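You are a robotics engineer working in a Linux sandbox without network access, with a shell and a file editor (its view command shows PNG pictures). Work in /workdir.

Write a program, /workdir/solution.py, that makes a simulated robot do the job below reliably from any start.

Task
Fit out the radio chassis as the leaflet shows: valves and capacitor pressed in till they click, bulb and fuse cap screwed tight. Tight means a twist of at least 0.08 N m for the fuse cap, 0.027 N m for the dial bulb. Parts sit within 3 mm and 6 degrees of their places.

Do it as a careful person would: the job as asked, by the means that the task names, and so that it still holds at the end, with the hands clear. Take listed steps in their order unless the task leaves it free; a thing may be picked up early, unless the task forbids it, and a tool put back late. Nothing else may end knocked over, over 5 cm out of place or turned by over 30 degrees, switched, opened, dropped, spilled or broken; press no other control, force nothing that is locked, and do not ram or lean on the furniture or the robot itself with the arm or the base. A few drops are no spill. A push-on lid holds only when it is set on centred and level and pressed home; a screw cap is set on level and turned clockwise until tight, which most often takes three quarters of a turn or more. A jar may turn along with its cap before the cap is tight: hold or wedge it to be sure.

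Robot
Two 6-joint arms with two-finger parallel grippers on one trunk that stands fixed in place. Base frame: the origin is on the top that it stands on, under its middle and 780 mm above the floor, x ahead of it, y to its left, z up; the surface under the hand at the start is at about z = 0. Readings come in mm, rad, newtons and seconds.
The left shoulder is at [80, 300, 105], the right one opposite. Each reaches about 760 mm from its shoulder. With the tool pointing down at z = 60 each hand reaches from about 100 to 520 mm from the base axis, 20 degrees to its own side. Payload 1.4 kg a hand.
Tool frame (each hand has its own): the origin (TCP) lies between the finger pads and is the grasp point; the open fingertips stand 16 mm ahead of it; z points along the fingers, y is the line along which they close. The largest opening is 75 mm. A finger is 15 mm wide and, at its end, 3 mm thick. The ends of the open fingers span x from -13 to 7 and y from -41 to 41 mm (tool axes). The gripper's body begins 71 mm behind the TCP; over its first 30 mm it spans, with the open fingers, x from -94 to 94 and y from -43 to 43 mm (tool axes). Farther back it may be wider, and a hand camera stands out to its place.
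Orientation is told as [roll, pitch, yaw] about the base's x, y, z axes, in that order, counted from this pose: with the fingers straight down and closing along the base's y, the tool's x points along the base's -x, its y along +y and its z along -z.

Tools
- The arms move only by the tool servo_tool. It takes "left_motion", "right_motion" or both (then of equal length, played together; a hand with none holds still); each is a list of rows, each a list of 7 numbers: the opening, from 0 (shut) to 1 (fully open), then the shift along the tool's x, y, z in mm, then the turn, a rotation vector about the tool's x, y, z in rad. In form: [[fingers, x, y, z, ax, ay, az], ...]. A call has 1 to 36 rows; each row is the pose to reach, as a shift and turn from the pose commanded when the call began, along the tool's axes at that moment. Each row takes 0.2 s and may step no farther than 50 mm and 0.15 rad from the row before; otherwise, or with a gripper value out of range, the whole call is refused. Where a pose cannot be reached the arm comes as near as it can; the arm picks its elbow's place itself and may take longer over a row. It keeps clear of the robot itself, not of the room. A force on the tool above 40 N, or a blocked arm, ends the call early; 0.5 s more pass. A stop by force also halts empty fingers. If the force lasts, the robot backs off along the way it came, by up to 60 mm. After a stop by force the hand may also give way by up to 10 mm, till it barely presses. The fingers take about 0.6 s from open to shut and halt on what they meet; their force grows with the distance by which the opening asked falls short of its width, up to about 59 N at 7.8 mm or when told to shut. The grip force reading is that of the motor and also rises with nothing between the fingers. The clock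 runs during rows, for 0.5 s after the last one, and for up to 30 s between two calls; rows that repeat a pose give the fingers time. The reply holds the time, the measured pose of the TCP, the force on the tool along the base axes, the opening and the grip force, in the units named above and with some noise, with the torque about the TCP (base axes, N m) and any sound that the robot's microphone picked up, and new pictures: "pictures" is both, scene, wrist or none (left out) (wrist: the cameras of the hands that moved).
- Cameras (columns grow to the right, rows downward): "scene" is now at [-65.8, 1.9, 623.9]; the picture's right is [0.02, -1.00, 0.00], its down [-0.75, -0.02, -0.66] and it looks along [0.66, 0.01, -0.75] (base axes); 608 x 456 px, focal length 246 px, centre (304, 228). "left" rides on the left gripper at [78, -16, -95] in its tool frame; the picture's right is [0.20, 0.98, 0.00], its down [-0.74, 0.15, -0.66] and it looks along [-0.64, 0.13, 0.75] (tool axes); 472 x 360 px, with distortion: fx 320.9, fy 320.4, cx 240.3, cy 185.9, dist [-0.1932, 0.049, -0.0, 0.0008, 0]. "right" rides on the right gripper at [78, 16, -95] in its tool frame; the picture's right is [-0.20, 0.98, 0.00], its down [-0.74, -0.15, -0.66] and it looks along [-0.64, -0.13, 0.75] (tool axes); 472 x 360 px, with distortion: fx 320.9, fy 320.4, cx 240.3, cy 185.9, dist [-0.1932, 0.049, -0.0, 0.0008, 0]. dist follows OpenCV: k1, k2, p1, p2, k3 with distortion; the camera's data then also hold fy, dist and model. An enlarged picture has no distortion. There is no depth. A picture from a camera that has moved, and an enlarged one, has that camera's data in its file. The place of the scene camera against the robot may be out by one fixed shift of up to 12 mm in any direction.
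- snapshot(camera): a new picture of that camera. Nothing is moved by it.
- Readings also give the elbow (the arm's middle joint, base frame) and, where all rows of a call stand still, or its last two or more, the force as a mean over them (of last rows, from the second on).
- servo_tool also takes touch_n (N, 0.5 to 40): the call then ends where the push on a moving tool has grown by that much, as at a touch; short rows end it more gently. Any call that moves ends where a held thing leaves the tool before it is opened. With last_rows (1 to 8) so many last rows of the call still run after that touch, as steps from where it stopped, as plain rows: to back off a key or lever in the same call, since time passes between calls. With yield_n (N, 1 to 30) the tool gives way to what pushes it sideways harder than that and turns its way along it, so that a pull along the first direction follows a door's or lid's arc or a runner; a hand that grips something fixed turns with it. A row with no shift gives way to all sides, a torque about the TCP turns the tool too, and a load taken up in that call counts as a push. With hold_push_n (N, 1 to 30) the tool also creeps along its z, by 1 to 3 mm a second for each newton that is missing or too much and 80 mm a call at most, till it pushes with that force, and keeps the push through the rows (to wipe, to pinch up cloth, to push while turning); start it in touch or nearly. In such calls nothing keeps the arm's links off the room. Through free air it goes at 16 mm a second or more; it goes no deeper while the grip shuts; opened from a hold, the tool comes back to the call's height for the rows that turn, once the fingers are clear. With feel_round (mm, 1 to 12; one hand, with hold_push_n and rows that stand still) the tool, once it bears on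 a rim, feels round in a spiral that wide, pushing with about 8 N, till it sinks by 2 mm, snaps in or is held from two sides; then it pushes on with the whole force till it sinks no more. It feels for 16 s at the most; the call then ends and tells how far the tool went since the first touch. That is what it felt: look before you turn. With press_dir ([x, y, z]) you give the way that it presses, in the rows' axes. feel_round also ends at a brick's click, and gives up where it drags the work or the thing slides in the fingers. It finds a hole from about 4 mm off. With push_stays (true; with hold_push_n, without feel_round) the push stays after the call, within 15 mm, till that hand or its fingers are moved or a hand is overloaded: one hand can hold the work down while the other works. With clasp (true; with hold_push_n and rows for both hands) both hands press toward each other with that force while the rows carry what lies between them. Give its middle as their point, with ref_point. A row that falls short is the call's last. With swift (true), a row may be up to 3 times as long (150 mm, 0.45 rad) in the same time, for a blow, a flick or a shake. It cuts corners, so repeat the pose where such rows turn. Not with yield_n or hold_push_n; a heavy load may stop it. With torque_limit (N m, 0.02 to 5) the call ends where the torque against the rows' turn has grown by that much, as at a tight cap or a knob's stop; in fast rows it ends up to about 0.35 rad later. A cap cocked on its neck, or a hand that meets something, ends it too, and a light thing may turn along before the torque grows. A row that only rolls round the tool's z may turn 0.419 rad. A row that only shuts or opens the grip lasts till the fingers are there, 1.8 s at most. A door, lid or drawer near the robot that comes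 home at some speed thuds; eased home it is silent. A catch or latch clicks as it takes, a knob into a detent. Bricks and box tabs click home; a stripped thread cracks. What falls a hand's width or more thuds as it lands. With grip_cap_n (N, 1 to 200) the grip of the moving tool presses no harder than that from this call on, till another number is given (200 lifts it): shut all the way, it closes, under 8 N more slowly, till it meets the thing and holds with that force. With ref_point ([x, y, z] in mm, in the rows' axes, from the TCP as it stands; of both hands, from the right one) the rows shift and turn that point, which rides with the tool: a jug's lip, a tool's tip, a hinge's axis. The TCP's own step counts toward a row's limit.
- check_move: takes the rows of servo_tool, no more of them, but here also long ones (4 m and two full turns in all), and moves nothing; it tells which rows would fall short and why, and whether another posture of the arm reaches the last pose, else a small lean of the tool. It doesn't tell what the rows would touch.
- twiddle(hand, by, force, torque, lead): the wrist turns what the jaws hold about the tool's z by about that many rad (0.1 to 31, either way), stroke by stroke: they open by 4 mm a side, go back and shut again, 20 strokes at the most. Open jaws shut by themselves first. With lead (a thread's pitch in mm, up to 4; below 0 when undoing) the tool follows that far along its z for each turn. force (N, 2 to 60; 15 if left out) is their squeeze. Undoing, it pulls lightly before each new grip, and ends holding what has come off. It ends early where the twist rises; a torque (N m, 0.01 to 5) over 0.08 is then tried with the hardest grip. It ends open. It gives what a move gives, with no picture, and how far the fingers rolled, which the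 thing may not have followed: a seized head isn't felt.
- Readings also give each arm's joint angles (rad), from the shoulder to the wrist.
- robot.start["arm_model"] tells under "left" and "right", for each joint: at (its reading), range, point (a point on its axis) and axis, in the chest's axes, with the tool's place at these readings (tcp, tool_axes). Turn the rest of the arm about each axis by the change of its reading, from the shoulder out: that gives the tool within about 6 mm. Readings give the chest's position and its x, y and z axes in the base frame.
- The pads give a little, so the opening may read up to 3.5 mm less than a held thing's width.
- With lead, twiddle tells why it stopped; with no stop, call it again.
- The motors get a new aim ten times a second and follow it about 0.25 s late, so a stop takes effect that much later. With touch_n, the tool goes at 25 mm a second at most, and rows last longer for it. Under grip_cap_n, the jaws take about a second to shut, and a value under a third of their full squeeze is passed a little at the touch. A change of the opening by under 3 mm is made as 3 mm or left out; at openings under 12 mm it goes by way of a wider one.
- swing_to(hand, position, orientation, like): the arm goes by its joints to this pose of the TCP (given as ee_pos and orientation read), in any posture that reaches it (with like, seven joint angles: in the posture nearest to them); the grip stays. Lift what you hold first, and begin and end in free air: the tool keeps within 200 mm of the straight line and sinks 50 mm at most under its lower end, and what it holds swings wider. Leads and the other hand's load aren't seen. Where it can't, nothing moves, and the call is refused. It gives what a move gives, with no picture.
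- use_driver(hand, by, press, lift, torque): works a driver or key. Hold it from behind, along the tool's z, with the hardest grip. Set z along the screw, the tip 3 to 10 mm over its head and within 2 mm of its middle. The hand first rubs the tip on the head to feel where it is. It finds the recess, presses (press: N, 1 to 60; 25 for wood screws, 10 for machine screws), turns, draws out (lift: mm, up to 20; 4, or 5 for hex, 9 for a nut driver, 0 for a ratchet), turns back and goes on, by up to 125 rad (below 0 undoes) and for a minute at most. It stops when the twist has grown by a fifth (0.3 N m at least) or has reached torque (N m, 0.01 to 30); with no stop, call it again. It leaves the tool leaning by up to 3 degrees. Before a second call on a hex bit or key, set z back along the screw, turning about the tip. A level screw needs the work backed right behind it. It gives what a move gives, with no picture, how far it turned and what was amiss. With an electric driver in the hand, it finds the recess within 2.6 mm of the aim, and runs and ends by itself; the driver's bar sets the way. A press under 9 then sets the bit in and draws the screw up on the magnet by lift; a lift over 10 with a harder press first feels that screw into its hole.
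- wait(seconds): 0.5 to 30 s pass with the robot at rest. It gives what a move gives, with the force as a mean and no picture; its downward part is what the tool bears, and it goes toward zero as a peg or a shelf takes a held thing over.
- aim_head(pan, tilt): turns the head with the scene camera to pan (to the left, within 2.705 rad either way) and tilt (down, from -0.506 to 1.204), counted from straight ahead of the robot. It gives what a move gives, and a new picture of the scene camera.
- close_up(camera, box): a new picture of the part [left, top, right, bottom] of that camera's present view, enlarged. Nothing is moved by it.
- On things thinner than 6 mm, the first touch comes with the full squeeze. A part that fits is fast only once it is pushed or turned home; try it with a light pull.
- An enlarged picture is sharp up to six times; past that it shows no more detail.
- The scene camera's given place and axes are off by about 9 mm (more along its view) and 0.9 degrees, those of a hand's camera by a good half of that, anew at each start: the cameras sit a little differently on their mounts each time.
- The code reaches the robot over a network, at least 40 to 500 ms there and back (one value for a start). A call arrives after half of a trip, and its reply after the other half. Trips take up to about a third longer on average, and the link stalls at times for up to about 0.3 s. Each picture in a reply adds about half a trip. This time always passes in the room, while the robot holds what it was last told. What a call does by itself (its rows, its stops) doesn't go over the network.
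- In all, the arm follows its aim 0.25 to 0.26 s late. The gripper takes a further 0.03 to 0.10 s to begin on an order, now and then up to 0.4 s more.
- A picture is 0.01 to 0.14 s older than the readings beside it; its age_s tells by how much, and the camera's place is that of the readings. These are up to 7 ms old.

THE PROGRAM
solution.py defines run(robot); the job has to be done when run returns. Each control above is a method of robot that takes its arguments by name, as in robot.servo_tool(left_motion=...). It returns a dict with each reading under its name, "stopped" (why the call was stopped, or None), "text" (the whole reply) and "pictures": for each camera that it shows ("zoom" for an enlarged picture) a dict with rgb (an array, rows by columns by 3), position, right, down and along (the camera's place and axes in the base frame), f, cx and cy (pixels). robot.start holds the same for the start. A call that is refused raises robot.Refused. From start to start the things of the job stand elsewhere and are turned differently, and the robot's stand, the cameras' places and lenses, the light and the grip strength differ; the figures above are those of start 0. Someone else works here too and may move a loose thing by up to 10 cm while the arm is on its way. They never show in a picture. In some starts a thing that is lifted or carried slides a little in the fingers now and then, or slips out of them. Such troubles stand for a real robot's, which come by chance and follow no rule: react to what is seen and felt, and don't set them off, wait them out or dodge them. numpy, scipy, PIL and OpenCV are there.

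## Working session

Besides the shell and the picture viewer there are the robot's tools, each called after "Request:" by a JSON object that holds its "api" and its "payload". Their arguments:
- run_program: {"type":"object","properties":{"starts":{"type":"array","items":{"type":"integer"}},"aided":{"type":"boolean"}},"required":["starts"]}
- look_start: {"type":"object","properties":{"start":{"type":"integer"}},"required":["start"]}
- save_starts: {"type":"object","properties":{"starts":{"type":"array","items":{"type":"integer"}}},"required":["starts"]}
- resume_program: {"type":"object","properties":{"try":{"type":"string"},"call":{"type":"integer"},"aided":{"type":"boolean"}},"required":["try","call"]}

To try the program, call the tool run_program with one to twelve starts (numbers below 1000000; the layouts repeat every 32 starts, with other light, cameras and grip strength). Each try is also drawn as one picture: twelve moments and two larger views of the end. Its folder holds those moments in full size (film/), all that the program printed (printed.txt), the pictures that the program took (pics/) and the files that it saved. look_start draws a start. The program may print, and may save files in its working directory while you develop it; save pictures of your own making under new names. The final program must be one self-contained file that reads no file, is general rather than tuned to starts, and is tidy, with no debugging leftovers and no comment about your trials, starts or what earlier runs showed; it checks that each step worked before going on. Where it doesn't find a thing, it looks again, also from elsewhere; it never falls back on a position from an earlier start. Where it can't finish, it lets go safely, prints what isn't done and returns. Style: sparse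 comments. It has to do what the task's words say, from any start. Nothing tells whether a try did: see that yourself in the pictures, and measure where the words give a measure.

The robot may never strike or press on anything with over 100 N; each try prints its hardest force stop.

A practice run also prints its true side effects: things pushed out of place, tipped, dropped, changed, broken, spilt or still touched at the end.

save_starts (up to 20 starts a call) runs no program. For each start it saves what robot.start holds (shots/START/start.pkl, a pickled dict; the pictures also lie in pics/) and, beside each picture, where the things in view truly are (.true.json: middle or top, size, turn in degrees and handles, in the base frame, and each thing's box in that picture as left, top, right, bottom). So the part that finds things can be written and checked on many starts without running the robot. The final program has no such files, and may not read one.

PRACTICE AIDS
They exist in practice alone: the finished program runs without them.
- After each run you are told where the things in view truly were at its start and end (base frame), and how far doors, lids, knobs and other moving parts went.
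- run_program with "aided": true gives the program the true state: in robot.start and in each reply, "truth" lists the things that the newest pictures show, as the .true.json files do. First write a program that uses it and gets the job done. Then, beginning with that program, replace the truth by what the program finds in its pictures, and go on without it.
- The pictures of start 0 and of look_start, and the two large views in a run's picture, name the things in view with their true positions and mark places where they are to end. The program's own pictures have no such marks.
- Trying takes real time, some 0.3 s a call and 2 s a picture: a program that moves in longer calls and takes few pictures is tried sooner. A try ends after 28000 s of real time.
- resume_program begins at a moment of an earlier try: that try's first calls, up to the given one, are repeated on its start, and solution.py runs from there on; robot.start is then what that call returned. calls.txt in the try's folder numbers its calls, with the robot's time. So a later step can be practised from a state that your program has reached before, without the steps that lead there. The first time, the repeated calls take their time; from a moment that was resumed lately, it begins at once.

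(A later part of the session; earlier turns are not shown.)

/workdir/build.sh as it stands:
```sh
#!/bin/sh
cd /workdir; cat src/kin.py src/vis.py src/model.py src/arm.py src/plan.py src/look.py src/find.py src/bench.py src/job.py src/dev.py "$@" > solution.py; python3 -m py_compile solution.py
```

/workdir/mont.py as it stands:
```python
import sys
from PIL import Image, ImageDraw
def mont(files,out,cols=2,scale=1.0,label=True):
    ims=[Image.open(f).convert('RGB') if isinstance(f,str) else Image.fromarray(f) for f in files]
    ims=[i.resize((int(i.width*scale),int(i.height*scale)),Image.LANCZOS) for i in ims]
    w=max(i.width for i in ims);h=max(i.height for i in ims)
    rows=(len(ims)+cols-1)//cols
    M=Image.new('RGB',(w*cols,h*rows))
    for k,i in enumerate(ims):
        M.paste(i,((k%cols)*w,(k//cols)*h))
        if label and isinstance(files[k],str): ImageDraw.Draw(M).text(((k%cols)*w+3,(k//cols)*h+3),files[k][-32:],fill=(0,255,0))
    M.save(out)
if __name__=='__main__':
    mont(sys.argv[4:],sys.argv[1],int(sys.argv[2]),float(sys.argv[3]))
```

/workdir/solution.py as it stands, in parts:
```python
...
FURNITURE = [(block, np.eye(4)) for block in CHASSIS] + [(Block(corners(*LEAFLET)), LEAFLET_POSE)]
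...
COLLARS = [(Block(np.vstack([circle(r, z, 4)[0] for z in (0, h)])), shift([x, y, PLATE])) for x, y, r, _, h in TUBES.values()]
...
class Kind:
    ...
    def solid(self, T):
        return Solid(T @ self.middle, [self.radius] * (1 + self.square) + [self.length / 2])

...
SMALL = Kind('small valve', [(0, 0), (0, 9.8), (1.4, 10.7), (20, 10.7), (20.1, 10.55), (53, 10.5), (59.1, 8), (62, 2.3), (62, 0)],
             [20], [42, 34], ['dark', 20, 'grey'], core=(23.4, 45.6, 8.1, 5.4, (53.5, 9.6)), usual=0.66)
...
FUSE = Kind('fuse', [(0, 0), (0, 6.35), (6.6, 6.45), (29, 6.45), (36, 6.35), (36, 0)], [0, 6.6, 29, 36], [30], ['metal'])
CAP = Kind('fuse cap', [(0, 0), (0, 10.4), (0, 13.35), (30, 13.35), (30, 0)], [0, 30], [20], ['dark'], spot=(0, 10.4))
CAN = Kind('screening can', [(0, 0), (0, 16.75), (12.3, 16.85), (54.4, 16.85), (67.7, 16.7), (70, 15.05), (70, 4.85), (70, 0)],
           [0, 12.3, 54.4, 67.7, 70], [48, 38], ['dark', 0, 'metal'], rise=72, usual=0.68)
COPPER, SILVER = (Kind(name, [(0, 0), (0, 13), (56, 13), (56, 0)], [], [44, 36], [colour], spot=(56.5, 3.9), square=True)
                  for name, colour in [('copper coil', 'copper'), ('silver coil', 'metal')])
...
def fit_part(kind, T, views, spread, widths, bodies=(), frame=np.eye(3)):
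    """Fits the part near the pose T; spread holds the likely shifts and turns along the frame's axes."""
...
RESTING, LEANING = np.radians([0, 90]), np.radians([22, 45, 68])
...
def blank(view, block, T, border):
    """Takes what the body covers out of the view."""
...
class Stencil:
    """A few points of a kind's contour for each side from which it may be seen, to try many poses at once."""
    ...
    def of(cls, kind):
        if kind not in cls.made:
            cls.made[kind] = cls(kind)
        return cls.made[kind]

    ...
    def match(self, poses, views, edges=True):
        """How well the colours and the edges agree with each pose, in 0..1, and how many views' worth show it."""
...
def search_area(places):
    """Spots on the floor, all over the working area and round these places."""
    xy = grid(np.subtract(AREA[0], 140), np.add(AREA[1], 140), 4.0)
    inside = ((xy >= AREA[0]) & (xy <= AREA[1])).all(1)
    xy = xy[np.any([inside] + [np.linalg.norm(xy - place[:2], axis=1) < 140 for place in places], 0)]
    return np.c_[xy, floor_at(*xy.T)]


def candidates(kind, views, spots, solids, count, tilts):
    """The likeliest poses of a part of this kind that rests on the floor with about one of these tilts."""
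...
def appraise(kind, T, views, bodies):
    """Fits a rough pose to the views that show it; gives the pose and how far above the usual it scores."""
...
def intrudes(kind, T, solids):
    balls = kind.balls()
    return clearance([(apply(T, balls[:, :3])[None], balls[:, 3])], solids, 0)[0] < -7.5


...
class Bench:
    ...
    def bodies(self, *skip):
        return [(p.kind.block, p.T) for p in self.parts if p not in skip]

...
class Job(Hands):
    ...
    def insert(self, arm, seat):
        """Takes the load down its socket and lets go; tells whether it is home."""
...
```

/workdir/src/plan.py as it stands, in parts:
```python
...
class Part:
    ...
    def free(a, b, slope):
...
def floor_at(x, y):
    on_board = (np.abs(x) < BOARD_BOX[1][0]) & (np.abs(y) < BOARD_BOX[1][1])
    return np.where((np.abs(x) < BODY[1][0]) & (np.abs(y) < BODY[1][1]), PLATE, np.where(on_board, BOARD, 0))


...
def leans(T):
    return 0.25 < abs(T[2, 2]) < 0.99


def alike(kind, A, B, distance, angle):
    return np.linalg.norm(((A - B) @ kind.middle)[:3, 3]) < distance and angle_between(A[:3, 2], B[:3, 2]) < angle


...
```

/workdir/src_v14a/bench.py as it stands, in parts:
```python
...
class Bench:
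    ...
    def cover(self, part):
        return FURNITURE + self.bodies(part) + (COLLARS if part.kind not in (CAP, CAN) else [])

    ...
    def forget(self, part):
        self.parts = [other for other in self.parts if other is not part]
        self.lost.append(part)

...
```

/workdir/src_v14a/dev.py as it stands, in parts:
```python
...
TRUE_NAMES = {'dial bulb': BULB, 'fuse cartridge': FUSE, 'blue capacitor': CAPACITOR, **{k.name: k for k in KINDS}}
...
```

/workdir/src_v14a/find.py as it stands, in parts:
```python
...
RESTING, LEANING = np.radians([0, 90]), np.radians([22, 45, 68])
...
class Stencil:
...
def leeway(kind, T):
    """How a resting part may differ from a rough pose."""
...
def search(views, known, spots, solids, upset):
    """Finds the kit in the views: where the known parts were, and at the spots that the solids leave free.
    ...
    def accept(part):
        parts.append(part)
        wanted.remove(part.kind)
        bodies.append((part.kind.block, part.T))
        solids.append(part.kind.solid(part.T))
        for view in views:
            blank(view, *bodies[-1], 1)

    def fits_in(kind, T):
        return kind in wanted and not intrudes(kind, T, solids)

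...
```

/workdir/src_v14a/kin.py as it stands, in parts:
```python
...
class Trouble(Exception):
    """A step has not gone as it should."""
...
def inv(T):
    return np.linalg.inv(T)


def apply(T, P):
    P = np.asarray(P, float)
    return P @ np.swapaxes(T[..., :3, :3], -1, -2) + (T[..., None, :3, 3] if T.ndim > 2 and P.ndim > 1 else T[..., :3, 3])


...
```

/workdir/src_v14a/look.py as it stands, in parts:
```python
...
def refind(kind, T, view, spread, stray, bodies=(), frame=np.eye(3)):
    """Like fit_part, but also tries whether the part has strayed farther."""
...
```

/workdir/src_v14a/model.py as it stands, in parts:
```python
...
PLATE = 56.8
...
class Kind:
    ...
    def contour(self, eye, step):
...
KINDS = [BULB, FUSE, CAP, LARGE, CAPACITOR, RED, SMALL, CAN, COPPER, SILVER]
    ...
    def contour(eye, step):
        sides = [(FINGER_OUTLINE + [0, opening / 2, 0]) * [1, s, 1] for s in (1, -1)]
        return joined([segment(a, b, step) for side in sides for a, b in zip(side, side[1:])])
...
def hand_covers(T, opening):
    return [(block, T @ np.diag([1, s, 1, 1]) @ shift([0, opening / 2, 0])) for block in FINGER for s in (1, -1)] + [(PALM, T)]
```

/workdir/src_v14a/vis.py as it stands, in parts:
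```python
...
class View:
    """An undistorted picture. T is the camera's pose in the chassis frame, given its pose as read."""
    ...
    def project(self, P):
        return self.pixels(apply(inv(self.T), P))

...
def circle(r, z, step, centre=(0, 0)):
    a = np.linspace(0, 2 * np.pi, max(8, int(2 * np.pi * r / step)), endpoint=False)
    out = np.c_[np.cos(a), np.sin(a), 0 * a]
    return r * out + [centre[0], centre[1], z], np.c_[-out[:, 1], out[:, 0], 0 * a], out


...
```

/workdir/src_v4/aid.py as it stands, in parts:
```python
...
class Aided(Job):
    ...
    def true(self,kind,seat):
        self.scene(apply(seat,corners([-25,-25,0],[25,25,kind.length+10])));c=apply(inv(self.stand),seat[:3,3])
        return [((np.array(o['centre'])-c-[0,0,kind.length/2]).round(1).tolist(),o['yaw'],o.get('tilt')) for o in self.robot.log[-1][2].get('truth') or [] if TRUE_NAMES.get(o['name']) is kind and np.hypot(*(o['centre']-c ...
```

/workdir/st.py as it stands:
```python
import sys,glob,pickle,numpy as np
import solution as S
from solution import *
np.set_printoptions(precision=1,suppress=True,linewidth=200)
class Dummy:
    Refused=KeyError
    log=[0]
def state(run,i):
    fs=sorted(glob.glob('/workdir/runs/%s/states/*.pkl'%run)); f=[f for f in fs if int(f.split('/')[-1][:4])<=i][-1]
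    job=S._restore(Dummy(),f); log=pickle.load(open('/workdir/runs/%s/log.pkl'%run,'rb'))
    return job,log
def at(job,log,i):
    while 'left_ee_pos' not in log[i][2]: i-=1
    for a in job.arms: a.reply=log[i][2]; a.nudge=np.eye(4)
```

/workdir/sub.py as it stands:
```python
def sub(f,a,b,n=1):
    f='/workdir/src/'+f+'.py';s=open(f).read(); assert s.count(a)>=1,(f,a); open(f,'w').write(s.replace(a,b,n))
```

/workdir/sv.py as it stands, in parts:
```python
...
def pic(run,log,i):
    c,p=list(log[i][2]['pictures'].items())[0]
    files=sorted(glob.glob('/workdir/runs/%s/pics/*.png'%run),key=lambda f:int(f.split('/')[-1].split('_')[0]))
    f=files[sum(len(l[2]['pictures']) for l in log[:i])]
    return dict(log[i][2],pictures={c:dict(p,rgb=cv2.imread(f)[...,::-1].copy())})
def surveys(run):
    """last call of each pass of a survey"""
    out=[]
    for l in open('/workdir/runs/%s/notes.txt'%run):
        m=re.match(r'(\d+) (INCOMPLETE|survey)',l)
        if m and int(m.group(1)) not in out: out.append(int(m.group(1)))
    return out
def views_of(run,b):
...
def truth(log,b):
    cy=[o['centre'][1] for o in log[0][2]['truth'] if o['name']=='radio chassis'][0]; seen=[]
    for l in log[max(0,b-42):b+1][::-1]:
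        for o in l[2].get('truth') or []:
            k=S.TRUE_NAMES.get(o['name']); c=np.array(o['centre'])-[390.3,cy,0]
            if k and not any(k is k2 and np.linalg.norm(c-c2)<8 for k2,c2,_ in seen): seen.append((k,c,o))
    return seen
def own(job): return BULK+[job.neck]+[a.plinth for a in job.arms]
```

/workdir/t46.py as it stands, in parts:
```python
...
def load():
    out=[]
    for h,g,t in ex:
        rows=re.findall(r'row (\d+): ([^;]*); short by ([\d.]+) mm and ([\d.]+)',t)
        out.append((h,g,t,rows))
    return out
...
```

```bash
cd /workdir; cp solution.py tmp/solution.py; cat > t56.py <<'E'
import sys; sys.path.insert(0,'/workdir/tmp')
from sv import *
import multiprocessing as mp
def extent(kind,T,views,bodies):
    st=Stencil.of(kind); ws=[st.match(T[None],[v])[2][0] for v in views]
    n=[fit_part(kind,T,[v],np.r_[1,1,0.5,[0.01]*3],[1,0.6],bodies).count for v,w in zip(views,ws) if w>0.4]
    return round(float(sum(ws)),1),len(n),int(sum(n))
def one(arg):
    run,b=arg
    try:
        job,log,views=views_of(run,b); tr=truth(log,b); bodies=FURNITURE+COLLARS[-2:]; true=[]; fp=[]
        after,_=state(run,b+30)
        parts=[p for p in after.parts if p.socket or min([np.linalg.norm(c-p.middle) for k,c,o in tr if k is p.kind]+[999])<6]
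        for p in parts:
            if p.socket:
                bodies.append((p.kind.block,p.T))
                for v in views: blank(v,*bodies[-1],1)
        for p in parts:
            if not p.socket:
                T,m=appraise(p.kind,p.T,views,bodies+[(o.kind.block,o.T) for o in parts if o is not p and not o.socket])
                true.append((p.kind.name,round(float(m),2),*extent(p.kind,T,views,bodies)))
        for p in parts:
            if not p.socket:
                bodies.append((p.kind.block,p.T))
                for v in views: blank(v,*bodies[-1],1)
        solids=own(job)+[p.kind.solid(p.T) for p in parts]
        for kind in (SMALL,CAN,SILVER,CAP,FUSE):
            for T,sc in [f for f in candidates(kind,views,search_area([]),solids,4,RESTING) if not intrudes(kind,f[0],solids)][:4]:
                if sc>kind.usual-0.15:
                    T,m=appraise(kind,T,views,bodies)
                    if m>-0.16 and not intrudes(kind,T,solids): fp.append((kind.name,round(float(m),2),*extent(kind,T,views,bodies),(T@kind.middle)[:3,3].round().tolist(),round(float(T[2,2]),2)))
        return run,b,len(parts),true,fp
    except Exception as e:
        import traceback; return run,b,0,[],[traceback.format_exc()[-200:]]
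if __name__=='__main__':
    jobs=[]
    for d in sorted(glob.glob('/workdir/runs/02[5-9]*')+glob.glob('/workdir/runs/03[015]*'))[::-1]:
        run=d.split('/')[-1]
        if glob.glob(d+'/states/*'):
            last=[int(l.split()[0]) for l in open(d+'/notes.txt') if re.match(r'\d+ survey',l)]
            jobs+=[(run,b) for b in last[1:4]]
    jobs+=[(r,surveys(r)[0]) for r in ('031_start200','031_start201','031_start203','031_start205','035_start219','035_start221','029_start25','029_start28')]
    print(len(jobs),flush=True); out=[]
    with mp.Pool(2) as p:
        for r in p.imap(one,jobs):
            out.append(r); print(r[:3],'few:',[t for t in r[3] if t[2]<2.6 or t[1]<-0.06],'FALSE',r[4],flush=True); pickle.dump(out,open('/workdir/tmp/merits.pkl','wb'))
E
timeout 1500 ./py t56.py > tmp/o3.txt 2>&1 &
sleep 570; cat tmp/o3.txt
```

```text
34
('035_start219', 642, 14) few: [('small valve', 0.05, 2.5, 3, 584)] FALSE [('silver coil', -0.11, 4.0, 4, 480, [37.0, -492.0, 10.0], -0.0), ('silver coil', -0.14, 4.2, 4, 542, [36.0, -489.0, 13.0], -0.03)]
('035_start219', 689, 13) few: [] FALSE [('small valve', -0.04, 3.9, 4, 1028, [-169.0, 372.0, 11.0], -0.06), ('small valve', 0.05, 1.0, 1, 61, [84.0, -93.0, 69.0], -0.44), ('small valve', -0.15, 1.1, 1, 240, [80.0, -96.0, 67.0], -0.15)]
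('035_start219', 738, 13) few: [('small valve', -0.01, 1.9, 2, 476)] FALSE [('small valve', -0.02, 4.3, 5, 1213, [-168.0, 372.0, 11.0], 0.01), ('fuse cap', -0.11, 3.3, 4, 546, [-188.0, 365.0, 13.0], 0.07)]
('035_start218', 274, 13) few: [] FALSE [('screening can', -0.13, 1.0, 2, 290, [115.0, -35.0, 28.0], -0.04), ('silver coil', -0.13, 4.7, 5, 629, [36.0, -492.0, 10.0], 0.03), ('silver coil', -0.14, 4.7, 5, 568, [36.0, -492.0, 9.0], -0.03)]
('035_start218', 319, 14) few: [('fuse', -0.16, 2.5, 3, 251)] FALSE []
('035_start218', 457, 13) few: [] FALSE []
('031_start94', 128, 13) few: [] FALSE []
('031_start62', 191, 13) few: [] FALSE []
('031_start204', 271, 14) few: [] FALSE []
('031_start202', 656, 13) few: [] FALSE [('small valve', 0.01, 5.2, 5, 1253, [-80.0, 194.0, 21.0], -0.03)]
('029_start62', 125, 14) few: [] FALSE [('silver coil', -0.15, 5.3, 6, 695, [36.0, -492.0, 9.0], -0.03), ('silver coil', -0.15, 5.2, 6, 748, [36.0, -492.0, 9.0], 0.01)]
('029_start62', 164, 13) few: [('screening can', 0.01, 2.5, 3, 874), ('small valve', 0.06, 2.0, 2, 530)] FALSE []
('029_start58', 460, 13) few: [('small valve', -0.07, 3.9, 4, 1049)] FALSE [('small valve', -0.14, 3.3, 4, 772, [-90.0, -505.0, 30.0], 1.0)]
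('029_start52', 429, 13) few: [] FALSE [('screening can', -0.11, 0.8, 0, 0, [244.0, 199.0, 18.0], 0.02), ('silver coil', -0.08, 0.9, 2, 123, [238.0, 200.0, 15.0], -0.02)]
('029_start20', 452, 13) few: [] FALSE [('silver coil', -0.16, 4.9, 4, 542, [37.0, -490.0, 12.0], -0.05), ('silver coil', -0.1, 0.7, 0, 0, [234.0, 198.0, 13.0], 0.01)]
('026_start128', 774, 14) few: [] FALSE [('small valve', -0.16, 4.8, 5, 932, [-90.0, -461.0, 30.0], 1.0), ('small valve', -0.15, 4.7, 5, 1062, [-89.0, -505.0, 30.0], 1.0)]
('026_start128', 821, 14) few: [] FALSE []
```

```bash
cd /workdir; cat > t57.py <<'E'
from sv import *
from mont import mont
ims=[]
def test(run,i):
    job,log=state(run,i); ex=pickle.load(open('runs/%s/extra.pkl'%run,'rb'))
    e=[x for x in ex if x[0]==i and x[1]=='confirm'][0][2]; kind=S.TRUE_NAMES[e['kind']]
    part=min([p for p in job.parts if p.kind is kind],key=lambda p:np.linalg.norm((p.T-e['T'])[:3,3]))
    v=View(pic(run,log,i)['pictures']['zoom']); v.T=e['view']; h=log[i][1]['camera']
    j=i
    while log[j][0]!='servo_tool': j-=1
    v.covers=hand_covers(e['tool'],log[j][2][h+'_opening']); cover=job.cover(part); before=part.T
    cy=job._cy; tr=[(np.array(o['centre'])-[390.3,cy,0],o.get('tilt')) for o in log[i][2].get('truth') or [] if S.TRUE_NAMES.get(o['name']) is kind]
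    spread=leeway(kind,before)+[0,0,0.7,.005,.005,0]; fit=refind(kind,before,v,spread,spread*[2,2,1,1,1,1],cover)
    out=[run,i,kind.name,'was',part.middle,'plain %.2f'%fit.score]
    for sp,stray in [(np.array([3,3,4,.15,.15,.12]),np.array([6,6,4,.3,.3,.12]))]:
        f=refind(kind,before,v,sp,stray,cover); out+=['wide %.2f %d'%(f.score,f.count),(f.T@kind.middle)[:3,3],'%.0f'%np.degrees(np.arccos(f.T[2,2]))]
    print(*out,'true',tr[:3])
    im=np.clip(v.rgb,0,255).astype(np.uint8).copy(); P,_=kind.contour(apply(inv(f.T),v.T[:3,3]),1)
    for u in v.project(apply(f.T,P)): cv2.circle(im,tuple(np.round(u).astype(int).tolist()),0,(0,255,0),-1)
    ims.append(im)
for a in [('035_start218',213),('035_start218',278),('035_start218',323),('031_start94',87),('031_start204',234),('029_start52',389),('025_start77',388),('029_start58',349),('025_start77',583),('029_start25',827),('026_start108',451),('031_start202',87)]: test(*a)
mont(ims,'tmp/wide.png',4,0.8)
E
./py t57.py; tail -17 tmp/o3.txt | cut -c1-400
```

```text
035_start218 213 fuse was [ -75.6 -215.8   26.4] plain 0.57 wide 0.73 90 [ -74.  -216.1   31.2] 23 true [(array([ -68.3, -217. ,   30. ]), 32)]
035_start218 278 fuse was [  51.8 -138.6   94.4] plain 0.37 wide 0.39 104 [  51.6 -134.3   90.9] 32 true [(array([ 122.7, -147. ,   26. ]), 145)]
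035_start218 323 fuse was [ 124.3 -147.3   24.7] plain 0.81 wide 0.81 74 [ 122.8 -147.2   25. ] 35 true [(array([ 122.7, -147. ,   26. ]), 145)]
031_start94 87 bulb was [  61.5 -389.2    8. ] plain 0.24 wide 0.23 83 [  61.2 -382.3   13.5] 121 true [(array([  21.7, -426. ,    8. ]), 90)]
031_start204 234 fuse cap was [  -7.  -335.9   23.7] plain 0.19 wide 0.22 86 [ -13.1 -317.2   15.3] 17 true [(array([  61.7, -292. ,   24. ]), 0)]
029_start52 389 capacitor was [-153.1 -280.6   15.4] plain 0.15 wide 0.17 185 [-140.1 -284.3    8.8] 67 true [(array([-178.3, -202. ,   15. ]), 90)]
025_start77 388 capacitor was [-205.4  -99.5   15. ] plain 0.25 wide 0.20 250 [-208.   -97.8   14.6] 86 true [(array([-245.3,  -48. ,   15. ]), 90)]
029_start58 349 large valve was [ 67.4 206.4  27.3] plain 0.52 wide 0.52 374 [ 64.6 206.   27.7] 88 true [(array([ 66.7, 206. ,  28. ]), 87)]
025_start77 583 small valve was [-132.   112.3   14.1] plain 0.54 wide 0.54 264 [-133.3  111.9   16.6] 105 true [(array([-133.3,  112. ,   16. ]), 104), (array([-40.3, 125. ,  88. ]), 0), (array([-143.3,  271. ,   14. ]), 101)]
029_start25 827 silver coil was [-173.6   -3.2   28. ] plain 0.60 wide 0.60 152 [-172.7   -0.6   27.7] 1 true [(array([-175.3,   -1. ,   28. ]), 0)]
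026_start108 451 small valve was [-226.4    1.8   11.1] plain 0.14 wide 0.16 149 [-226.4    2.1   12.4] 86 true [(array([-267.3,   90. ,   11. ]), 91), (array([ 45.7, 448. ,  11. ]), 91), (array([-80.3, 303. ,  20. ]), 91)]
031_start202 87 bulb was [  47.5 -325.9   16.3] plain 0.66 wide 0.77 78 [  46.5 -325.3   16.8] 92 true [(array([  46.7, -325. ,   17. ]), 90)]
('035_start219', 738, 13) few: [('small valve', -0.01, 1.9, 2, 476)] FALSE [('small valve', -0.02, 4.3, 5, 1213, [-168.0, 372.0, 11.0], 0.01), ('fuse cap', -0.11, 3.3, 4, 546, [-188.0, 365.0, 13.0], 0.07)]
('035_start218', 274, 13) few: [] FALSE [('screening can', -0.13, 1.0, 2, 290, [115.0, -35.0, 28.0], -0.04), ('silver coil', -0.13, 4.7, 5, 629, [36.0, -492.0, 10.0], 0.03), ('silver coil', -0.14, 4.7, 5, 568, [36.0, -492.0, 9.0], -0.03)]
('035_start218', 319, 14) few: [('fuse', -0.16, 2.5, 3, 251)] FALSE []
('035_start218', 457, 13) few: [] FALSE []
('031_start94', 128, 13) few: [] FALSE []
('031_start62', 191, 13) few: [] FALSE []
('031_start204', 271, 14) few: [] FALSE []
('031_start202', 656, 13) few: [] FALSE [('small valve', 0.01, 5.2, 5, 1253, [-80.0, 194.0, 21.0], -0.03)]
('029_start62', 125, 14) few: [] FALSE [('silver coil', -0.15, 5.3, 6, 695, [36.0, -492.0, 9.0], -0.03), ('silver coil', -0.15, 5.2, 6, 748, [36.0, -492.0, 9.0], 0.01)]
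('029_start62', 164, 13) few: [('screening can', 0.01, 2.5, 3, 874), ('small valve', 0.06, 2.0, 2, 530)] FALSE []
('029_start58', 460, 13) few: [('small valve', -0.07, 3.9, 4, 1049)] FALSE [('small valve', -0.14, 3.3, 4, 772, [-90.0, -505.0, 30.0], 1.0)]
('029_start52', 429, 13) few: [] FALSE [('screening can', -0.11, 0.8, 0, 0, [244.0, 199.0, 18.0], 0.02), ('silver coil', -0.08, 0.9, 2, 123, [238.0, 200.0, 15.0], -0.02)]
('029_start20', 452, 13) few: [] FALSE [('silver coil', -0.16, 4.9, 4, 542, [37.0, -490.0, 12.0], -0.05), ('silver coil', -0.1, 0.7, 0, 0, [234.0, 198.0, 13.0], 0.01)]
('026_start128', 774, 14) few: [] FALSE [('small valve', -0.16, 4.8, 5, 932, [-90.0, -461.0, 30.0], 1.0), ('small valve', -0.15, 4.7, 5, 1062, [-89.0, -505.0, 30.0], 1.0)]
('026_start128', 821, 14) few: [] FALSE []
('026_start128', 868, 13) few: [] FALSE [('screening can', 0.02, 5.4, 6, 1431, [-155.0, 231.0, 17.0], 0.01), ('screening can', 0.0, 5.6, 6, 1452, [-153.0, 231.0, 17.0], -0.01), ('silver coil', -0.09, 5.6, 6, 685, [-146.0, 228.0, 14.0], -0.0), ('silver coil', -0.12, 1.0, 2, 152, [65.0, 16.0, 70.0], -0.18), ('silver coil', -0.09, 5.6, 6, 715, [-146.0, 230.0, 16.0], -0.01), ('silver coil', -0.1, 5.2,
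('026_start108', 491, 13) few: [] FALSE [('small valve', 0.07, 3.4, 4, 1011, [-268.0, 90.0, 11.0], 0.0), ('small valve', -0.11, 3.7, 4, 965, [-265.0, 84.0, 11.0], -0.04)]
```

```bash
cd /workdir; pkill -f t56.py; cat > ed6.py <<'E'
from sub import sub
sub('find', """    views = [view for view in views if stencil.match(T[None], [view])[2][0] > 0.4]
    if not views:
        return T, -1.0
    T, usual = fit_part(kind, T, views, leeway(kind, T), [2, 1, 0.6], bodies).T, kind.usual + 0.05 * leans(T)
""", """    shares = [stencil.match(T[None], [view])[2][0] for view in views]
    views = [view for view, share in zip(views, shares) if share > 0.4]
    if not views:
        return T, -1.0
    # chance matches come more easily to a free pose and to a single view
    usual = kind.usual + 0.05 * leans(T) + 0.12 * max(0, 2 - sum(shares))
    T = fit_part(kind, T, views, leeway(kind, T), [2, 1, 0.6], bodies).T
""")
sub('find', """    return np.array([3, 3, 1, 0.03, 0.03, 0.12] if flat else [3, 3, 4, 0.15, 0.15, 0.12])""",
"""    return np.array([3, 3, 1, 0.03, 0.03, 0.12]) if flat else ASKEW""")
sub('find', "RESTING, LEANING = np.radians([0, 90]), np.radians([22, 45, 68])\n", "RESTING, LEANING = np.radians([0, 90]), np.radians([22, 45, 68])\nASKEW = np.array([3, 3, 4, 0.15, 0.15, 0.12])\n")
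sub('find', """    for part in known:
        if floor_at(*part.T[:2, 3]) == PLATE:
            accept(part)
""", """    def judged(kind, T):
        T, merit = appraise(kind, T, views, bodies)
        return kind, T, merit + 0.04 * any(part.kind is kind and alike(kind, part.T, T, 8, 0.3) for part in known)

    for part in known:
        if floor_at(*part.T[:2, 3]) == PLATE and (part.socket or part.T[2, 2] > 0.95):
            accept(part)
""")
sub('find', "pool = [(kind, *appraise(kind, T, views, bodies)) for kind, T in guesses]", "pool = [judged(*guess) for guess in guesses]")
sub('find', """            pool = [(k, *appraise(k, P, views, bodies)) if np.linalg.norm((P - T)[:3, 3]) < 130 else (k, P, m)
                    for k, P, m in pool if m > -0.2 and fits_in(k, P)]""",
"""            pool = [judged(k, P) if np.linalg.norm((P - T)[:3, 3]) < 130 else (k, P, m)
                    for k, P, m in pool if m > -0.2 and fits_in(k, P)]""")
sub('job', """        if fit.score < 0.45:
            self.forget(part)
            raise Trouble('the %s is not where it was' % kind.name)
""", """        free = refind(kind, fit.T, view, ASKEW, 2 * ASKEW, cover) if fit.score < kind.usual - 0.1 else fit
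        if fit.score < 0.45 or (free.score > fit.score + 0.1 and not alike(kind, free.T, fit.T, 4, 0.2)):
            self.forget(part)
            raise Trouble('the %s is not where it was' % kind.name)
""")
E
./py ed6.py; ./build.sh; sed -n '/^def leeway/,/^def search_area/p' src/find.py; sed -n '/^def search(/,/^class Clutter/p' src/find.py; cat > t58.py <<'E'
from sv import *
for run,b in [a.split(':') for a in sys.argv[1:]]:
    b=int(b); job,log,views=views_of(run,b); t=time.time(); tr=truth(log,b)
    lost=[k for k in KINDS if k.name in os.environ.get('LOST','').split(',')]
    known=[p for p in job.parts if p.kind not in lost or p.socket]
    parts=search(views,known,search_area([]),own(job),lost)
    print(run,b,len(parts),'%.0fs'%(time.time()-t),[(p.kind.name,round(min([np.linalg.norm(p.middle-c) for k,c,o in tr if k is p.kind]+[999])),round(float(p.T[2,2]),2),round(float(p.merit),2)) for p in parts if not p.socket and hasattr(p,'merit')],flush=True)
E
sed -i 's/^from sv import \*/from sv import *\nimport os/' t58.py; (LOST=fuse ./py t58.py 035_start218:274 035_start218:319 > tmp/o1.txt 2>&1 &); ./py t58.py 035_start219:689 035_start219:738 035_start219:642; sleep 20; cat tmp/o1.txt
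```

```text
def leeway(kind, T):
    """How a resting part may differ from a rough pose."""
    if abs(T[2, 2]) > 0.8 and not leans(T):
        return np.array([3, 3, 0.8, 0.005, 0.005, 0.2])
    ends = apply(T, [[x, y, z] for x in (-12, 12) for y in (-12, 12) for z in (-5, kind.length + 5)])
    floors = floor_at(ends[:, 0], ends[:, 1])
    flat = floors.min() == floors.max() < PLATE and not leans(T)
    return np.array([3, 3, 1, 0.03, 0.03, 0.12]) if flat else ASKEW


def search_area(places):
def search(views, known, spots, solids, upset):
    """Finds the kit in the views: where the known parts were, and at the spots that the solids leave free.

    The kinds in `upset` may also lean on something."""
    wanted, parts, bodies, solids = list(KIT), [], FURNITURE + COLLARS[-2:], list(solids)

    def accept(part):
        parts.append(part)
        wanted.remove(part.kind)
        bodies.append((part.kind.block, part.T))
        solids.append(part.kind.solid(part.T))
        for view in views:
            blank(view, *bodies[-1], 1)

    def fits_in(kind, T):
        return kind in wanted and not intrudes(kind, T, solids)

    def judged(kind, T):
        T, merit = appraise(kind, T, views, bodies)
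        return kind, T, merit + 0.04 * any(part.kind is kind and alike(kind, part.T, T, 8, 0.3) for part in known)

    for part in known:
        if floor_at(*part.T[:2, 3]) == PLATE and (part.socket or part.T[2, 2] > 0.95):
            accept(part)
    for _ in range(2):
        guesses = [(part.kind, part.T) for part in known if fits_in(part.kind, part.T)]
        for kind in [kind for kind in KINDS if kind in wanted]:
            count = wanted.count(kind)
            for tilts in [RESTING] + [LEANING] * (kind in upset):
                found = [(T, score) for T, score in candidates(kind, views, spots, solids, 4 + 2 * count, tilts)
                         if fits_in(kind, T) and (tilts is RESTING or leans(T))]
                guesses += [(kind, T) for T, score in found[:3 + 3 * count] if score > kind.usual - 0.15]
        pool = [judged(*guess) for guess in guesses]
        while good := [entry for entry in pool if entry[2] > LEAST_MERIT and fits_in(*entry[:2])]:
            kind, T = surest(good, wanted)
            accept(Part(kind, T))
            parts[-1].merit = [e[2] for e in good if e[1] is T][0]  # DEV
            pool = [judged(k, P) if np.linalg.norm((P - T)[:3, 3]) < 130 else (k, P, m)
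                    for k, P, m in pool if m > -0.2 and fits_in(k, P)]
    return parts


class Clutter:
035_start219 689 14 47s [('copper coil', 1, 1.0, 0.14), ('screening can', 2, 1.0, 0.1), ('screening can', 1, 1.0, 0.08), ('small valve', 3, 1.0, 0.1), ('screening can', 1, 1.0, 0.06), ('silver coil', 1, 1.0, 0.04), ('small valve', 2, -0.1, 0.01)]
035_start219 738 14 38s [('copper coil', 1, 1.0, 0.14), ('screening can', 2, 1.0, 0.07), ('screening can', 1, 1.0, 0.06), ('screening can', 2, 1.0, 0.05), ('small valve', 3, 1.0, 0.04), ('silver coil', 1, 1.0, 0.03), ('small valve', 1, 0.01, -0.02)]
035_start219 642 14 40s [('copper coil', 1, 1.0, 0.14), ('screening can', 2, 1.0, 0.07), ('small valve', 2, 1.0, 0.09), ('screening can', 2, 1.0, 0.06), ('screening can', 1, 1.0, 0.05), ('small valve', 2, -0.06, 0.04), ('silver coil', 1, 1.0, 0.0)]
035_start218 274 13 141s [('capacitor', 1, -0.01, 0.19), ('copper coil', 1, 1.0, 0.1), ('red valve', 1, 1.0, 0.1), ('screening can', 1, 1.0, 0.06), ('screening can', 2, -0.02, 0.06), ('screening can', 1, 1.0, 0.05), ('large valve', 1, 0.05, 0.01), ('small valve', 2, 0.01, 0.05), ('small valve', 1, -0.02, 0.04), ('silver coil', 1, 1.0, 0.03), ('fuse cap', 1, -0.0, 0.03), ('small valve', 3, -0.05, -0.01)]
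```

```bash
cd /workdir; cat tmp/o1.txt | tail -1 | cut -c1-600; : > tmp/steps; echo 300 > tmp/calls; ./build.sh; rm -rf src_v14a; cp -r src src_v14; ./py final.py tmp/final_v3.py; ./build.sh
```

```text
035_start218 274 13 141s [('capacitor', 1, -0.01, 0.19), ('copper coil', 1, 1.0, 0.1), ('red valve', 1, 1.0, 0.1), ('screening can', 1, 1.0, 0.06), ('screening can', 2, -0.02, 0.06), ('screening can', 1, 1.0, 0.05), ('large valve', 1, 0.05, 0.01), ('small valve', 2, 0.01, 0.05), ('small valve', 1, -0.02, 0.04), ('silver coil', 1, 1.0, 0.03), ('fuse cap', 1, -0.0, 0.03), ('small valve', 3, -0.05, -0.01)]
unused in contour {'eye'}
2193 lines; longest 138 ; over 140: 0
```

Request:
{"api": "run_program", "payload": {"starts": [219,218,221,211,212,216], "aided": true}}

```text
start 219: the program ran to its end; ended at 2372 s after 1087 calls; force stops 0; side effects: none; picture: runs/036_start219/film.png
truly, at the start (base frame, mm): radio chassis middle [384.0, -80.0, 59.0], turned -90.0 degrees; screening can middle [390.0, 135.0, 44.0], turned -90.0 degrees; screening can middle [196.0, 313.0, 35.0], turned 56.0 degrees; screening can middle [390.0, -295.0, 44.0], turned -90.0 degrees; silver coil middle [351.0, 206.0, 37.0], turned -20.0 degrees; copper coil middle [419.0, -378.0, 37.0], turned 25.0 degrees; fuse cartridge middle [315.0, -295.0, 27.0], turned -90.0 degrees; small valve middle [321.0, 124.0, 20.0], turned -52.0 degrees; small valve middle [436.0, 322.0, 11.0], turned 93.0 degrees; small valve middle [223.0, 292.0, 11.0], turned 123.0 degrees; large valve middle [465.0, 135.0, 55.0], turned -90.0 degrees; red valve middle [439.0, -301.0, 24.0], turned -149.0 degrees; blue capacitor middle [493.0, -421.0, 24.0], turned 87.0 degrees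; radio board middle [390.0, -80.0, 9.0], turned -90.0 degrees; radio leaflet middle [605.0, -80.0, 133.0], turned -90.0 degrees; number wheel middle [505.0, -570.0, 52.0], turned to 0.0 degrees (shut 0.0, open 270.0)
truly, at the end (base frame, mm): radio chassis middle [384.0, -80.0, 59.0], turned -90.0 degrees; screening can middle [350.0, -66.0, 92.0], turned -89.0 degrees; screening can middle [196.0, 313.0, 35.0], turned 56.0 degrees; screening can middle [351.0, 45.0, 92.0], turned 15.0 degrees; silver coil middle [352.0, 206.0, 37.0], turned -20.0 degrees; copper coil middle [419.0, -378.0, 37.0], turned 25.0 degrees; small valve middle [350.0, -179.0, 88.0], turned -56.0 degrees; small valve middle [350.0, 45.0, 88.0], turned -151.0 degrees; large valve middle [430.0, -37.0, 103.0], turned -109.0 degrees; red valve middle [430.0, -157.0, 97.0], turned -52.0 degrees; blue capacitor middle [430.0, -98.0, 91.0], turned -178.0 degrees; fuse cap middle [435.0, -215.0, 84.0], turned 81.0 degrees; dial bulb middle [382.0, -225.0, 74.0], turned -131.0 degrees; rechargeable battery middle [300.0, -540.0, 25.0], turned -71.0 degrees; battery middle [240.0, -540.0, 25.0], turned -48.0 degrees; rechargeable battery middle [300.0, -585.0, 25.0], turned -180.0 degrees
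truly, parts that move: number wheel turns from 0 (shut) to 270 (open) degrees: 0 at the start, 0 to 0 on the way, 0 at the end; coin counter switch slides from 0 (shut) to 25 (open) mm: 0 at the start, 0 to 0 on the way, 0 at the end
Setback with the small valve: the small valve is not where it was
Setback with the screening can: the screening can cannot be got at
Setback with the screening can: the screening can cannot be got at
Setback with the screening can: the screening can cannot be got at
Setback with the screening can: the screening can cannot be got at
Setback with the screening can: the screening can cannot be got at
Setback with the screening can: the screening can cannot be got at
Setback with the screening can: the screening can cannot be got at
Setback with the screening can: the screening can cannot be got at
FAILED the screening can does not get home
not done screening can right
not done copper coil copper coil
not done silver coil silver coil

start 218: the program ran to its end; ended at 1690 s after 920 calls; force stops 0; side effects: none; picture: runs/036_start218/film.png
truly, at the start (base frame, mm): radio chassis middle [384.0, -80.0, 59.0], turned -90.0 degrees; screening can middle [393.0, 118.0, 44.0], turned -132.0 degrees; screening can middle [419.0, 358.0, 17.0], turned 1.0 degrees; screening can middle [390.0, -295.0, 44.0], turned -90.0 degrees; silver coil middle [270.0, 327.0, 28.0], turned -11.0 degrees; copper coil middle [451.0, -357.0, 37.0], turned 8.0 degrees; fuse cartridge middle [315.0, -295.0, 27.0], turned -90.0 degrees; small valve middle [304.0, 109.0, 20.0], turned -125.0 degrees; small valve middle [227.0, 354.0, 11.0], turned -43.0 degrees; small valve middle [576.0, 178.0, 11.0], turned 179.0 degrees; large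 valve middle [457.0, 126.0, 28.0], turned -134.0 degrees; red valve middle [465.0, -295.0, 49.0], turned -90.0 degrees; blue capacitor middle [486.0, -427.0, 24.0], turned -115.0 degrees; fuse cap middle [242.0, -430.0, 13.0], turned -82.0 degrees; dial bulb middle [221.0, -399.0, 8.0], turned -117.0 degrees; battery middle [240.0, -540.0, 25.0], turned -48.0 degrees
truly, at the end (base frame, mm): radio chassis middle [384.0, -80.0, 59.0], turned -90.0 degrees; screening can middle [350.0, 45.0, 92.0], turned -109.0 degrees; screening can middle [350.0, -179.0, 92.0], turned 174.0 degrees; screening can middle [351.0, -66.0, 92.0], turned -58.0 degrees; silver coil middle [351.0, -11.0, 85.0], turned -90.0 degrees; copper coil middle [350.0, -123.0, 85.0], turned 1.0 degrees; large valve middle [430.0, -37.0, 103.0], turned -50.0 degrees; red valve middle [430.0, -157.0, 97.0], turned -77.0 degrees; blue capacitor middle [430.0, -98.0, 91.0], turned 75.0 degrees; fuse cap middle [435.0, -215.0, 84.0], turned 166.0 degrees; dial bulb middle [382.0, -225.0, 74.0], turned -140.0 degrees; rechargeable battery middle [300.0, -540.0, 25.0], turned -71.0 degrees; battery middle [240.0, -540.0, 25.0], turned -48.0 degrees; rechargeable battery middle [300.0, -585.0, 25.0], turned -180.0 degrees; battery middle [240.0, -585.0, 25.0], turned 161.0 degrees; battery middle [300.0, -630.0, 25.0], turned -157.0 degrees
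truly, parts that move: number wheel turns from 0 (shut) to 270 (open) degrees: 0 at the start, 0 to 0 on the way, 0 at the end; coin counter switch slides from 0 (shut) to 25 (open) mm: 0 at the start, 0 to 0 on the way, 0 at the end

start 221: the program ran to its end; ended at 1495 s after 864 calls; force stops 0; side effects: none; picture: runs/036_start221/film.png
truly, at the start (base frame, mm): radio chassis middle [384.0, -80.0, 59.0], turned -90.0 degrees; screening can middle [390.0, 135.0, 44.0], turned -90.0 degrees; screening can middle [444.0, 361.0, 35.0], turned 142.0 degrees; screening can middle [390.0, -295.0, 44.0], turned -90.0 degrees; silver coil middle [451.0, 234.0, 37.0], turned -178.0 degrees; fuse cartridge middle [315.0, -295.0, 27.0], turned -90.0 degrees; small valve middle [298.0, 126.0, 20.0], turned 106.0 degrees; small valve middle [373.0, 341.0, 11.0], turned -8.0 degrees; small valve middle [353.0, 310.0, 16.0], turned -1.0 degrees; large valve middle [465.0, 135.0, 55.0], turned -90.0 degrees; red valve middle [444.0, -293.0, 24.0], turned 163.0 degrees; blue capacitor middle [476.0, -452.0, 24.0], turned -154.0 degrees; dial bulb middle [417.0, -421.0, 17.0], turned -176.0 degrees; radio board middle [390.0, -80.0, 9.0], turned -90.0 degrees; rechargeable battery middle [300.0, -540.0, 25.0], turned -71.0 degrees; radio leaflet middle [605.0, -80.0, 133.0], turned -90.0 degrees
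truly, at the end (base frame, mm): radio chassis middle [384.0, -80.0, 59.0], turned -90.0 degrees; screening can middle [350.0, -179.0, 92.0], turned -110.0 degrees; screening can middle [350.0, 44.0, 92.0], turned 90.0 degrees; screening can middle [350.0, -67.0, 92.0], turned -66.0 degrees; silver coil middle [351.0, -11.0, 85.0], turned 180.0 degrees; copper coil middle [350.0, -123.0, 85.0], turned 0.0 degrees; small valve middle [350.0, -179.0, 88.0], turned -29.0 degrees; small valve middle [350.0, -67.0, 88.0], turned 116.0 degrees; large valve middle [430.0, -37.0, 103.0], turned -114.0 degrees; red valve middle [430.0, -157.0, 97.0], turned -47.0 degrees; blue capacitor middle [430.0, -98.0, 91.0], turned 64.0 degrees; fuse cap middle [435.0, -215.0, 84.0], turned -42.0 degrees; dial bulb middle [382.0, -225.0, 74.0], turned -127.0 degrees; rechargeable battery middle [300.0, -540.0, 25.0], turned -71.0 degrees; battery middle [240.0, -540.0, 25.0], turned -48.0 degrees; rechargeable battery middle [300.0, -585.0, 25.0], turned -180.0 degrees
truly, parts that move: number wheel turns from 0 (shut) to 270 (open) degrees: 0 at the start, 0 to 0 on the way, 0 at the end; coin counter switch slides from 0 (shut) to 25 (open) mm: 0 at the start, 0 to 0 on the way, 0 at the end

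start 211: the program ran to its end; ended at 1749 s after 938 calls; force stops 0; side effects: none; picture: runs/036_start211/film.png
truly, at the start (base frame, mm): radio chassis middle [384.0, -80.0, 59.0], turned -90.0 degrees; screening can middle [390.0, 135.0, 44.0], turned -90.0 degrees; screening can middle [242.0, 327.0, 35.0], turned 178.0 degrees; screening can middle [403.0, -285.0, 44.0], turned 47.0 degrees; silver coil middle [287.0, 188.0, 37.0], turned -125.0 degrees; copper coil middle [481.0, -358.0, 37.0], turned -14.0 degrees; fuse cartridge middle [266.0, -217.0, 18.0], turned -61.0 degrees; small valve middle [183.0, 103.0, 11.0], turned -39.0 degrees; small valve middle [358.0, 261.0, 20.0], turned -29.0 degrees; small valve middle [452.0, 310.0, 11.0], turned 94.0 degrees; large valve middle [465.0, 135.0, 55.0], turned -90.0 degrees; red valve middle [465.0, -295.0, 49.0], turned -90.0 degrees; blue capacitor middle [605.0, -438.0, 15.0], turned 171.0 degrees; fuse cap middle [351.0, -447.0, 24.0], turned 124.0 degrees; dial bulb middle [219.0, -377.0, 8.0], turned -36.0 degrees; battery middle [240.0, -540.0, 25.0], turned -48.0 degrees
truly, at the end (base frame, mm): radio chassis middle [384.0, -80.0, 59.0], turned -90.0 degrees; screening can middle [351.0, 45.0, 92.0], turned -130.0 degrees; screening can middle [350.0, -179.0, 92.0], turned 164.0 degrees; screening can middle [350.0, -67.0, 92.0], turned 83.0 degrees; silver coil middle [351.0, -11.0, 85.0], turned -91.0 degrees; copper coil middle [350.0, -123.0, 85.0], turned 1.0 degrees; small valve middle [351.0, 45.0, 88.0], turned 141.0 degrees; small valve middle [350.0, -179.0, 88.0], turned -19.0 degrees; large valve middle [430.0, -37.0, 103.0], turned -116.0 degrees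; red valve middle [430.0, -157.0, 97.0], turned -73.0 degrees; blue capacitor middle [430.0, -98.0, 91.0], turned 33.0 degrees; fuse cap middle [435.0, -215.0, 84.0], turned 164.0 degrees; dial bulb middle [382.0, -225.0, 74.0], turned -174.0 degrees; battery middle [240.0, -540.0, 25.0], turned -48.0 degrees; rechargeable battery middle [300.0, -540.0, 25.0], turned -71.0 degrees; battery middle [240.0, -585.0, 25.0], turned 161.0 degrees
truly, parts that move: number wheel turns from 0 (shut) to 270 (open) degrees: 0 at the start, 0 to 0 on the way, 0 at the end; coin counter switch slides from 0 (shut) to 25 (open) mm: 0 at the start, 0 to 0 on the way, 0 at the end; embosser lever turns from 0 (shut) to 35 (open) degrees: -0 at the start, -0 to -0 on the way, -0 at the end
Setback with the small valve: the right arm does not get there

start 212: the program ran to its end; ended at 1624 s after 935 calls; force stops 0; side effects: none; picture: runs/036_start212/film.png
truly, at the start (base frame, mm): radio chassis middle [384.0, -80.0, 59.0], turned -90.0 degrees; screening can middle [390.0, 135.0, 44.0], turned -90.0 degrees; screening can middle [240.0, 221.0, 16.0], turned 90.0 degrees; screening can middle [390.0, -295.0, 44.0], turned -90.0 degrees; silver coil middle [455.0, 226.0, 37.0], turned -139.0 degrees; copper coil middle [190.0, -443.0, 28.0], turned -146.0 degrees; fuse cartridge middle [295.0, -271.0, 27.0], turned 78.0 degrees; small valve middle [253.0, 82.0, 16.0], turned -129.0 degrees; small valve middle [325.0, 329.0, 11.0], turned -153.0 degrees; small valve middle [527.0, 261.0, 15.0], turned -72.0 degrees; large valve middle [448.0, 115.0, 28.0], turned -5.0 degrees; red valve middle [465.0, -295.0, 49.0], turned -90.0 degrees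; blue capacitor middle [237.0, -360.0, 15.0], turned -8.0 degrees; fuse cap middle [390.0, -453.0, 24.0], turned -129.0 degrees; dial bulb middle [441.0, -471.0, 8.0], turned 30.0 degrees; radio board middle [390.0, -80.0, 9.0], turned -90.0 degrees
truly, at the end (base frame, mm): radio chassis middle [383.0, -80.0, 59.0], turned -90.0 degrees; screening can middle [350.0, 44.0, 92.0], turned -87.0 degrees; screening can middle [349.0, -178.0, 92.0], turned 136.0 degrees; screening can middle [350.0, -66.0, 92.0], turned -55.0 degrees; silver coil middle [350.0, -11.0, 85.0], turned -91.0 degrees; copper coil middle [350.0, -123.0, 85.0], turned -180.0 degrees; small valve middle [350.0, 45.0, 88.0], turned 103.0 degrees; small valve middle [350.0, -67.0, 88.0], turned 6.0 degrees; large valve middle [430.0, -37.0, 103.0], turned -30.0 degrees; red valve middle [430.0, -157.0, 97.0], turned -72.0 degrees; blue capacitor middle [430.0, -98.0, 91.0], turned -89.0 degrees; fuse cap middle [435.0, -215.0, 84.0], turned -102.0 degrees; dial bulb middle [382.0, -225.0, 74.0], turned 97.0 degrees; rechargeable battery middle [300.0, -540.0, 25.0], turned -71.0 degrees; battery middle [240.0, -540.0, 25.0], turned -48.0 degrees; rechargeable battery middle [300.0, -585.0, 25.0], turned -180.0 degrees
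truly, parts that move: number wheel turns from 0 (shut) to 270 (open) degrees: 0 at the start, 0 to 0 on the way, 0 at the end; coin counter switch slides from 0 (shut) to 25 (open) mm: 0 at the start, 0 to 0 on the way, 0 at the end
Setback with the capacitor: the capacitor is not where it was

start 216: the program ran to its end; ended at 1983 s after 939 calls; force stops 0; side effects: none; picture: runs/036_start216/film.png
truly, at the start (base frame, mm): radio chassis middle [384.0, -80.0, 59.0], turned -90.0 degrees; screening can middle [390.0, 135.0, 44.0], turned -90.0 degrees; screening can middle [221.0, 271.0, 35.0], turned 104.0 degrees; screening can middle [402.0, -283.0, 44.0], turned -163.0 degrees; silver coil middle [299.0, 185.0, 37.0], turned -87.0 degrees; copper coil middle [479.0, -356.0, 37.0], turned -151.0 degrees; fuse cartridge middle [315.0, -295.0, 27.0], turned -90.0 degrees; small valve middle [290.0, 134.0, 20.0], turned 117.0 degrees; small valve middle [458.0, 276.0, 20.0], turned -99.0 degrees; small valve middle [381.0, 341.0, 11.0], turned 76.0 degrees; large valve middle [465.0, 135.0, 55.0], turned -90.0 degrees; red valve middle [465.0, -295.0, 49.0], turned -90.0 degrees; blue capacitor middle [230.0, -398.0, 15.0], turned 36.0 degrees; fuse cap middle [390.0, -451.0, 24.0], turned 4.0 degrees; dial bulb middle [429.0, -425.0, 17.0], turned -27.0 degrees; radio board middle [390.0, -80.0, 9.0], turned -90.0 degrees
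truly, at the end (base frame, mm): radio chassis middle [384.0, -80.0, 59.0], turned -90.0 degrees; screening can middle [351.0, 44.0, 92.0], turned -119.0 degrees; screening can middle [350.0, -179.0, 92.0], turned 65.0 degrees; screening can middle [351.0, -66.0, 92.0], turned -91.0 degrees; silver coil middle [351.0, -11.0, 85.0], turned -91.0 degrees; copper coil middle [350.0, -123.0, 85.0], turned -179.0 degrees; small valve middle [350.0, -67.0, 88.0], turned 95.0 degrees; small valve middle [351.0, 45.0, 88.0], turned 41.0 degrees; large valve middle [430.0, -37.0, 103.0], turned -108.0 degrees; red valve middle [430.0, -157.0, 97.0], turned -82.0 degrees; blue capacitor middle [430.0, -98.0, 91.0], turned -89.0 degrees; fuse cap middle [435.0, -215.0, 84.0], turned 29.0 degrees; dial bulb middle [382.0, -225.0, 74.0], turned 96.0 degrees; battery middle [240.0, -540.0, 25.0], turned -48.0 degrees; rechargeable battery middle [300.0, -540.0, 25.0], turned -71.0 degrees; battery middle [240.0, -585.0, 25.0], turned 161.0 degrees
truly, parts that move: number wheel turns from 0 (shut) to 270 (open) degrees: 0 at the start, 0 to 0 on the way, 0 at the end; coin counter switch slides from 0 (shut) to 25 (open) mm: 0 at the start, 0 to 0 on the way, 0 at the end
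Setback with the capacitor: the capacitor is not where it was
```

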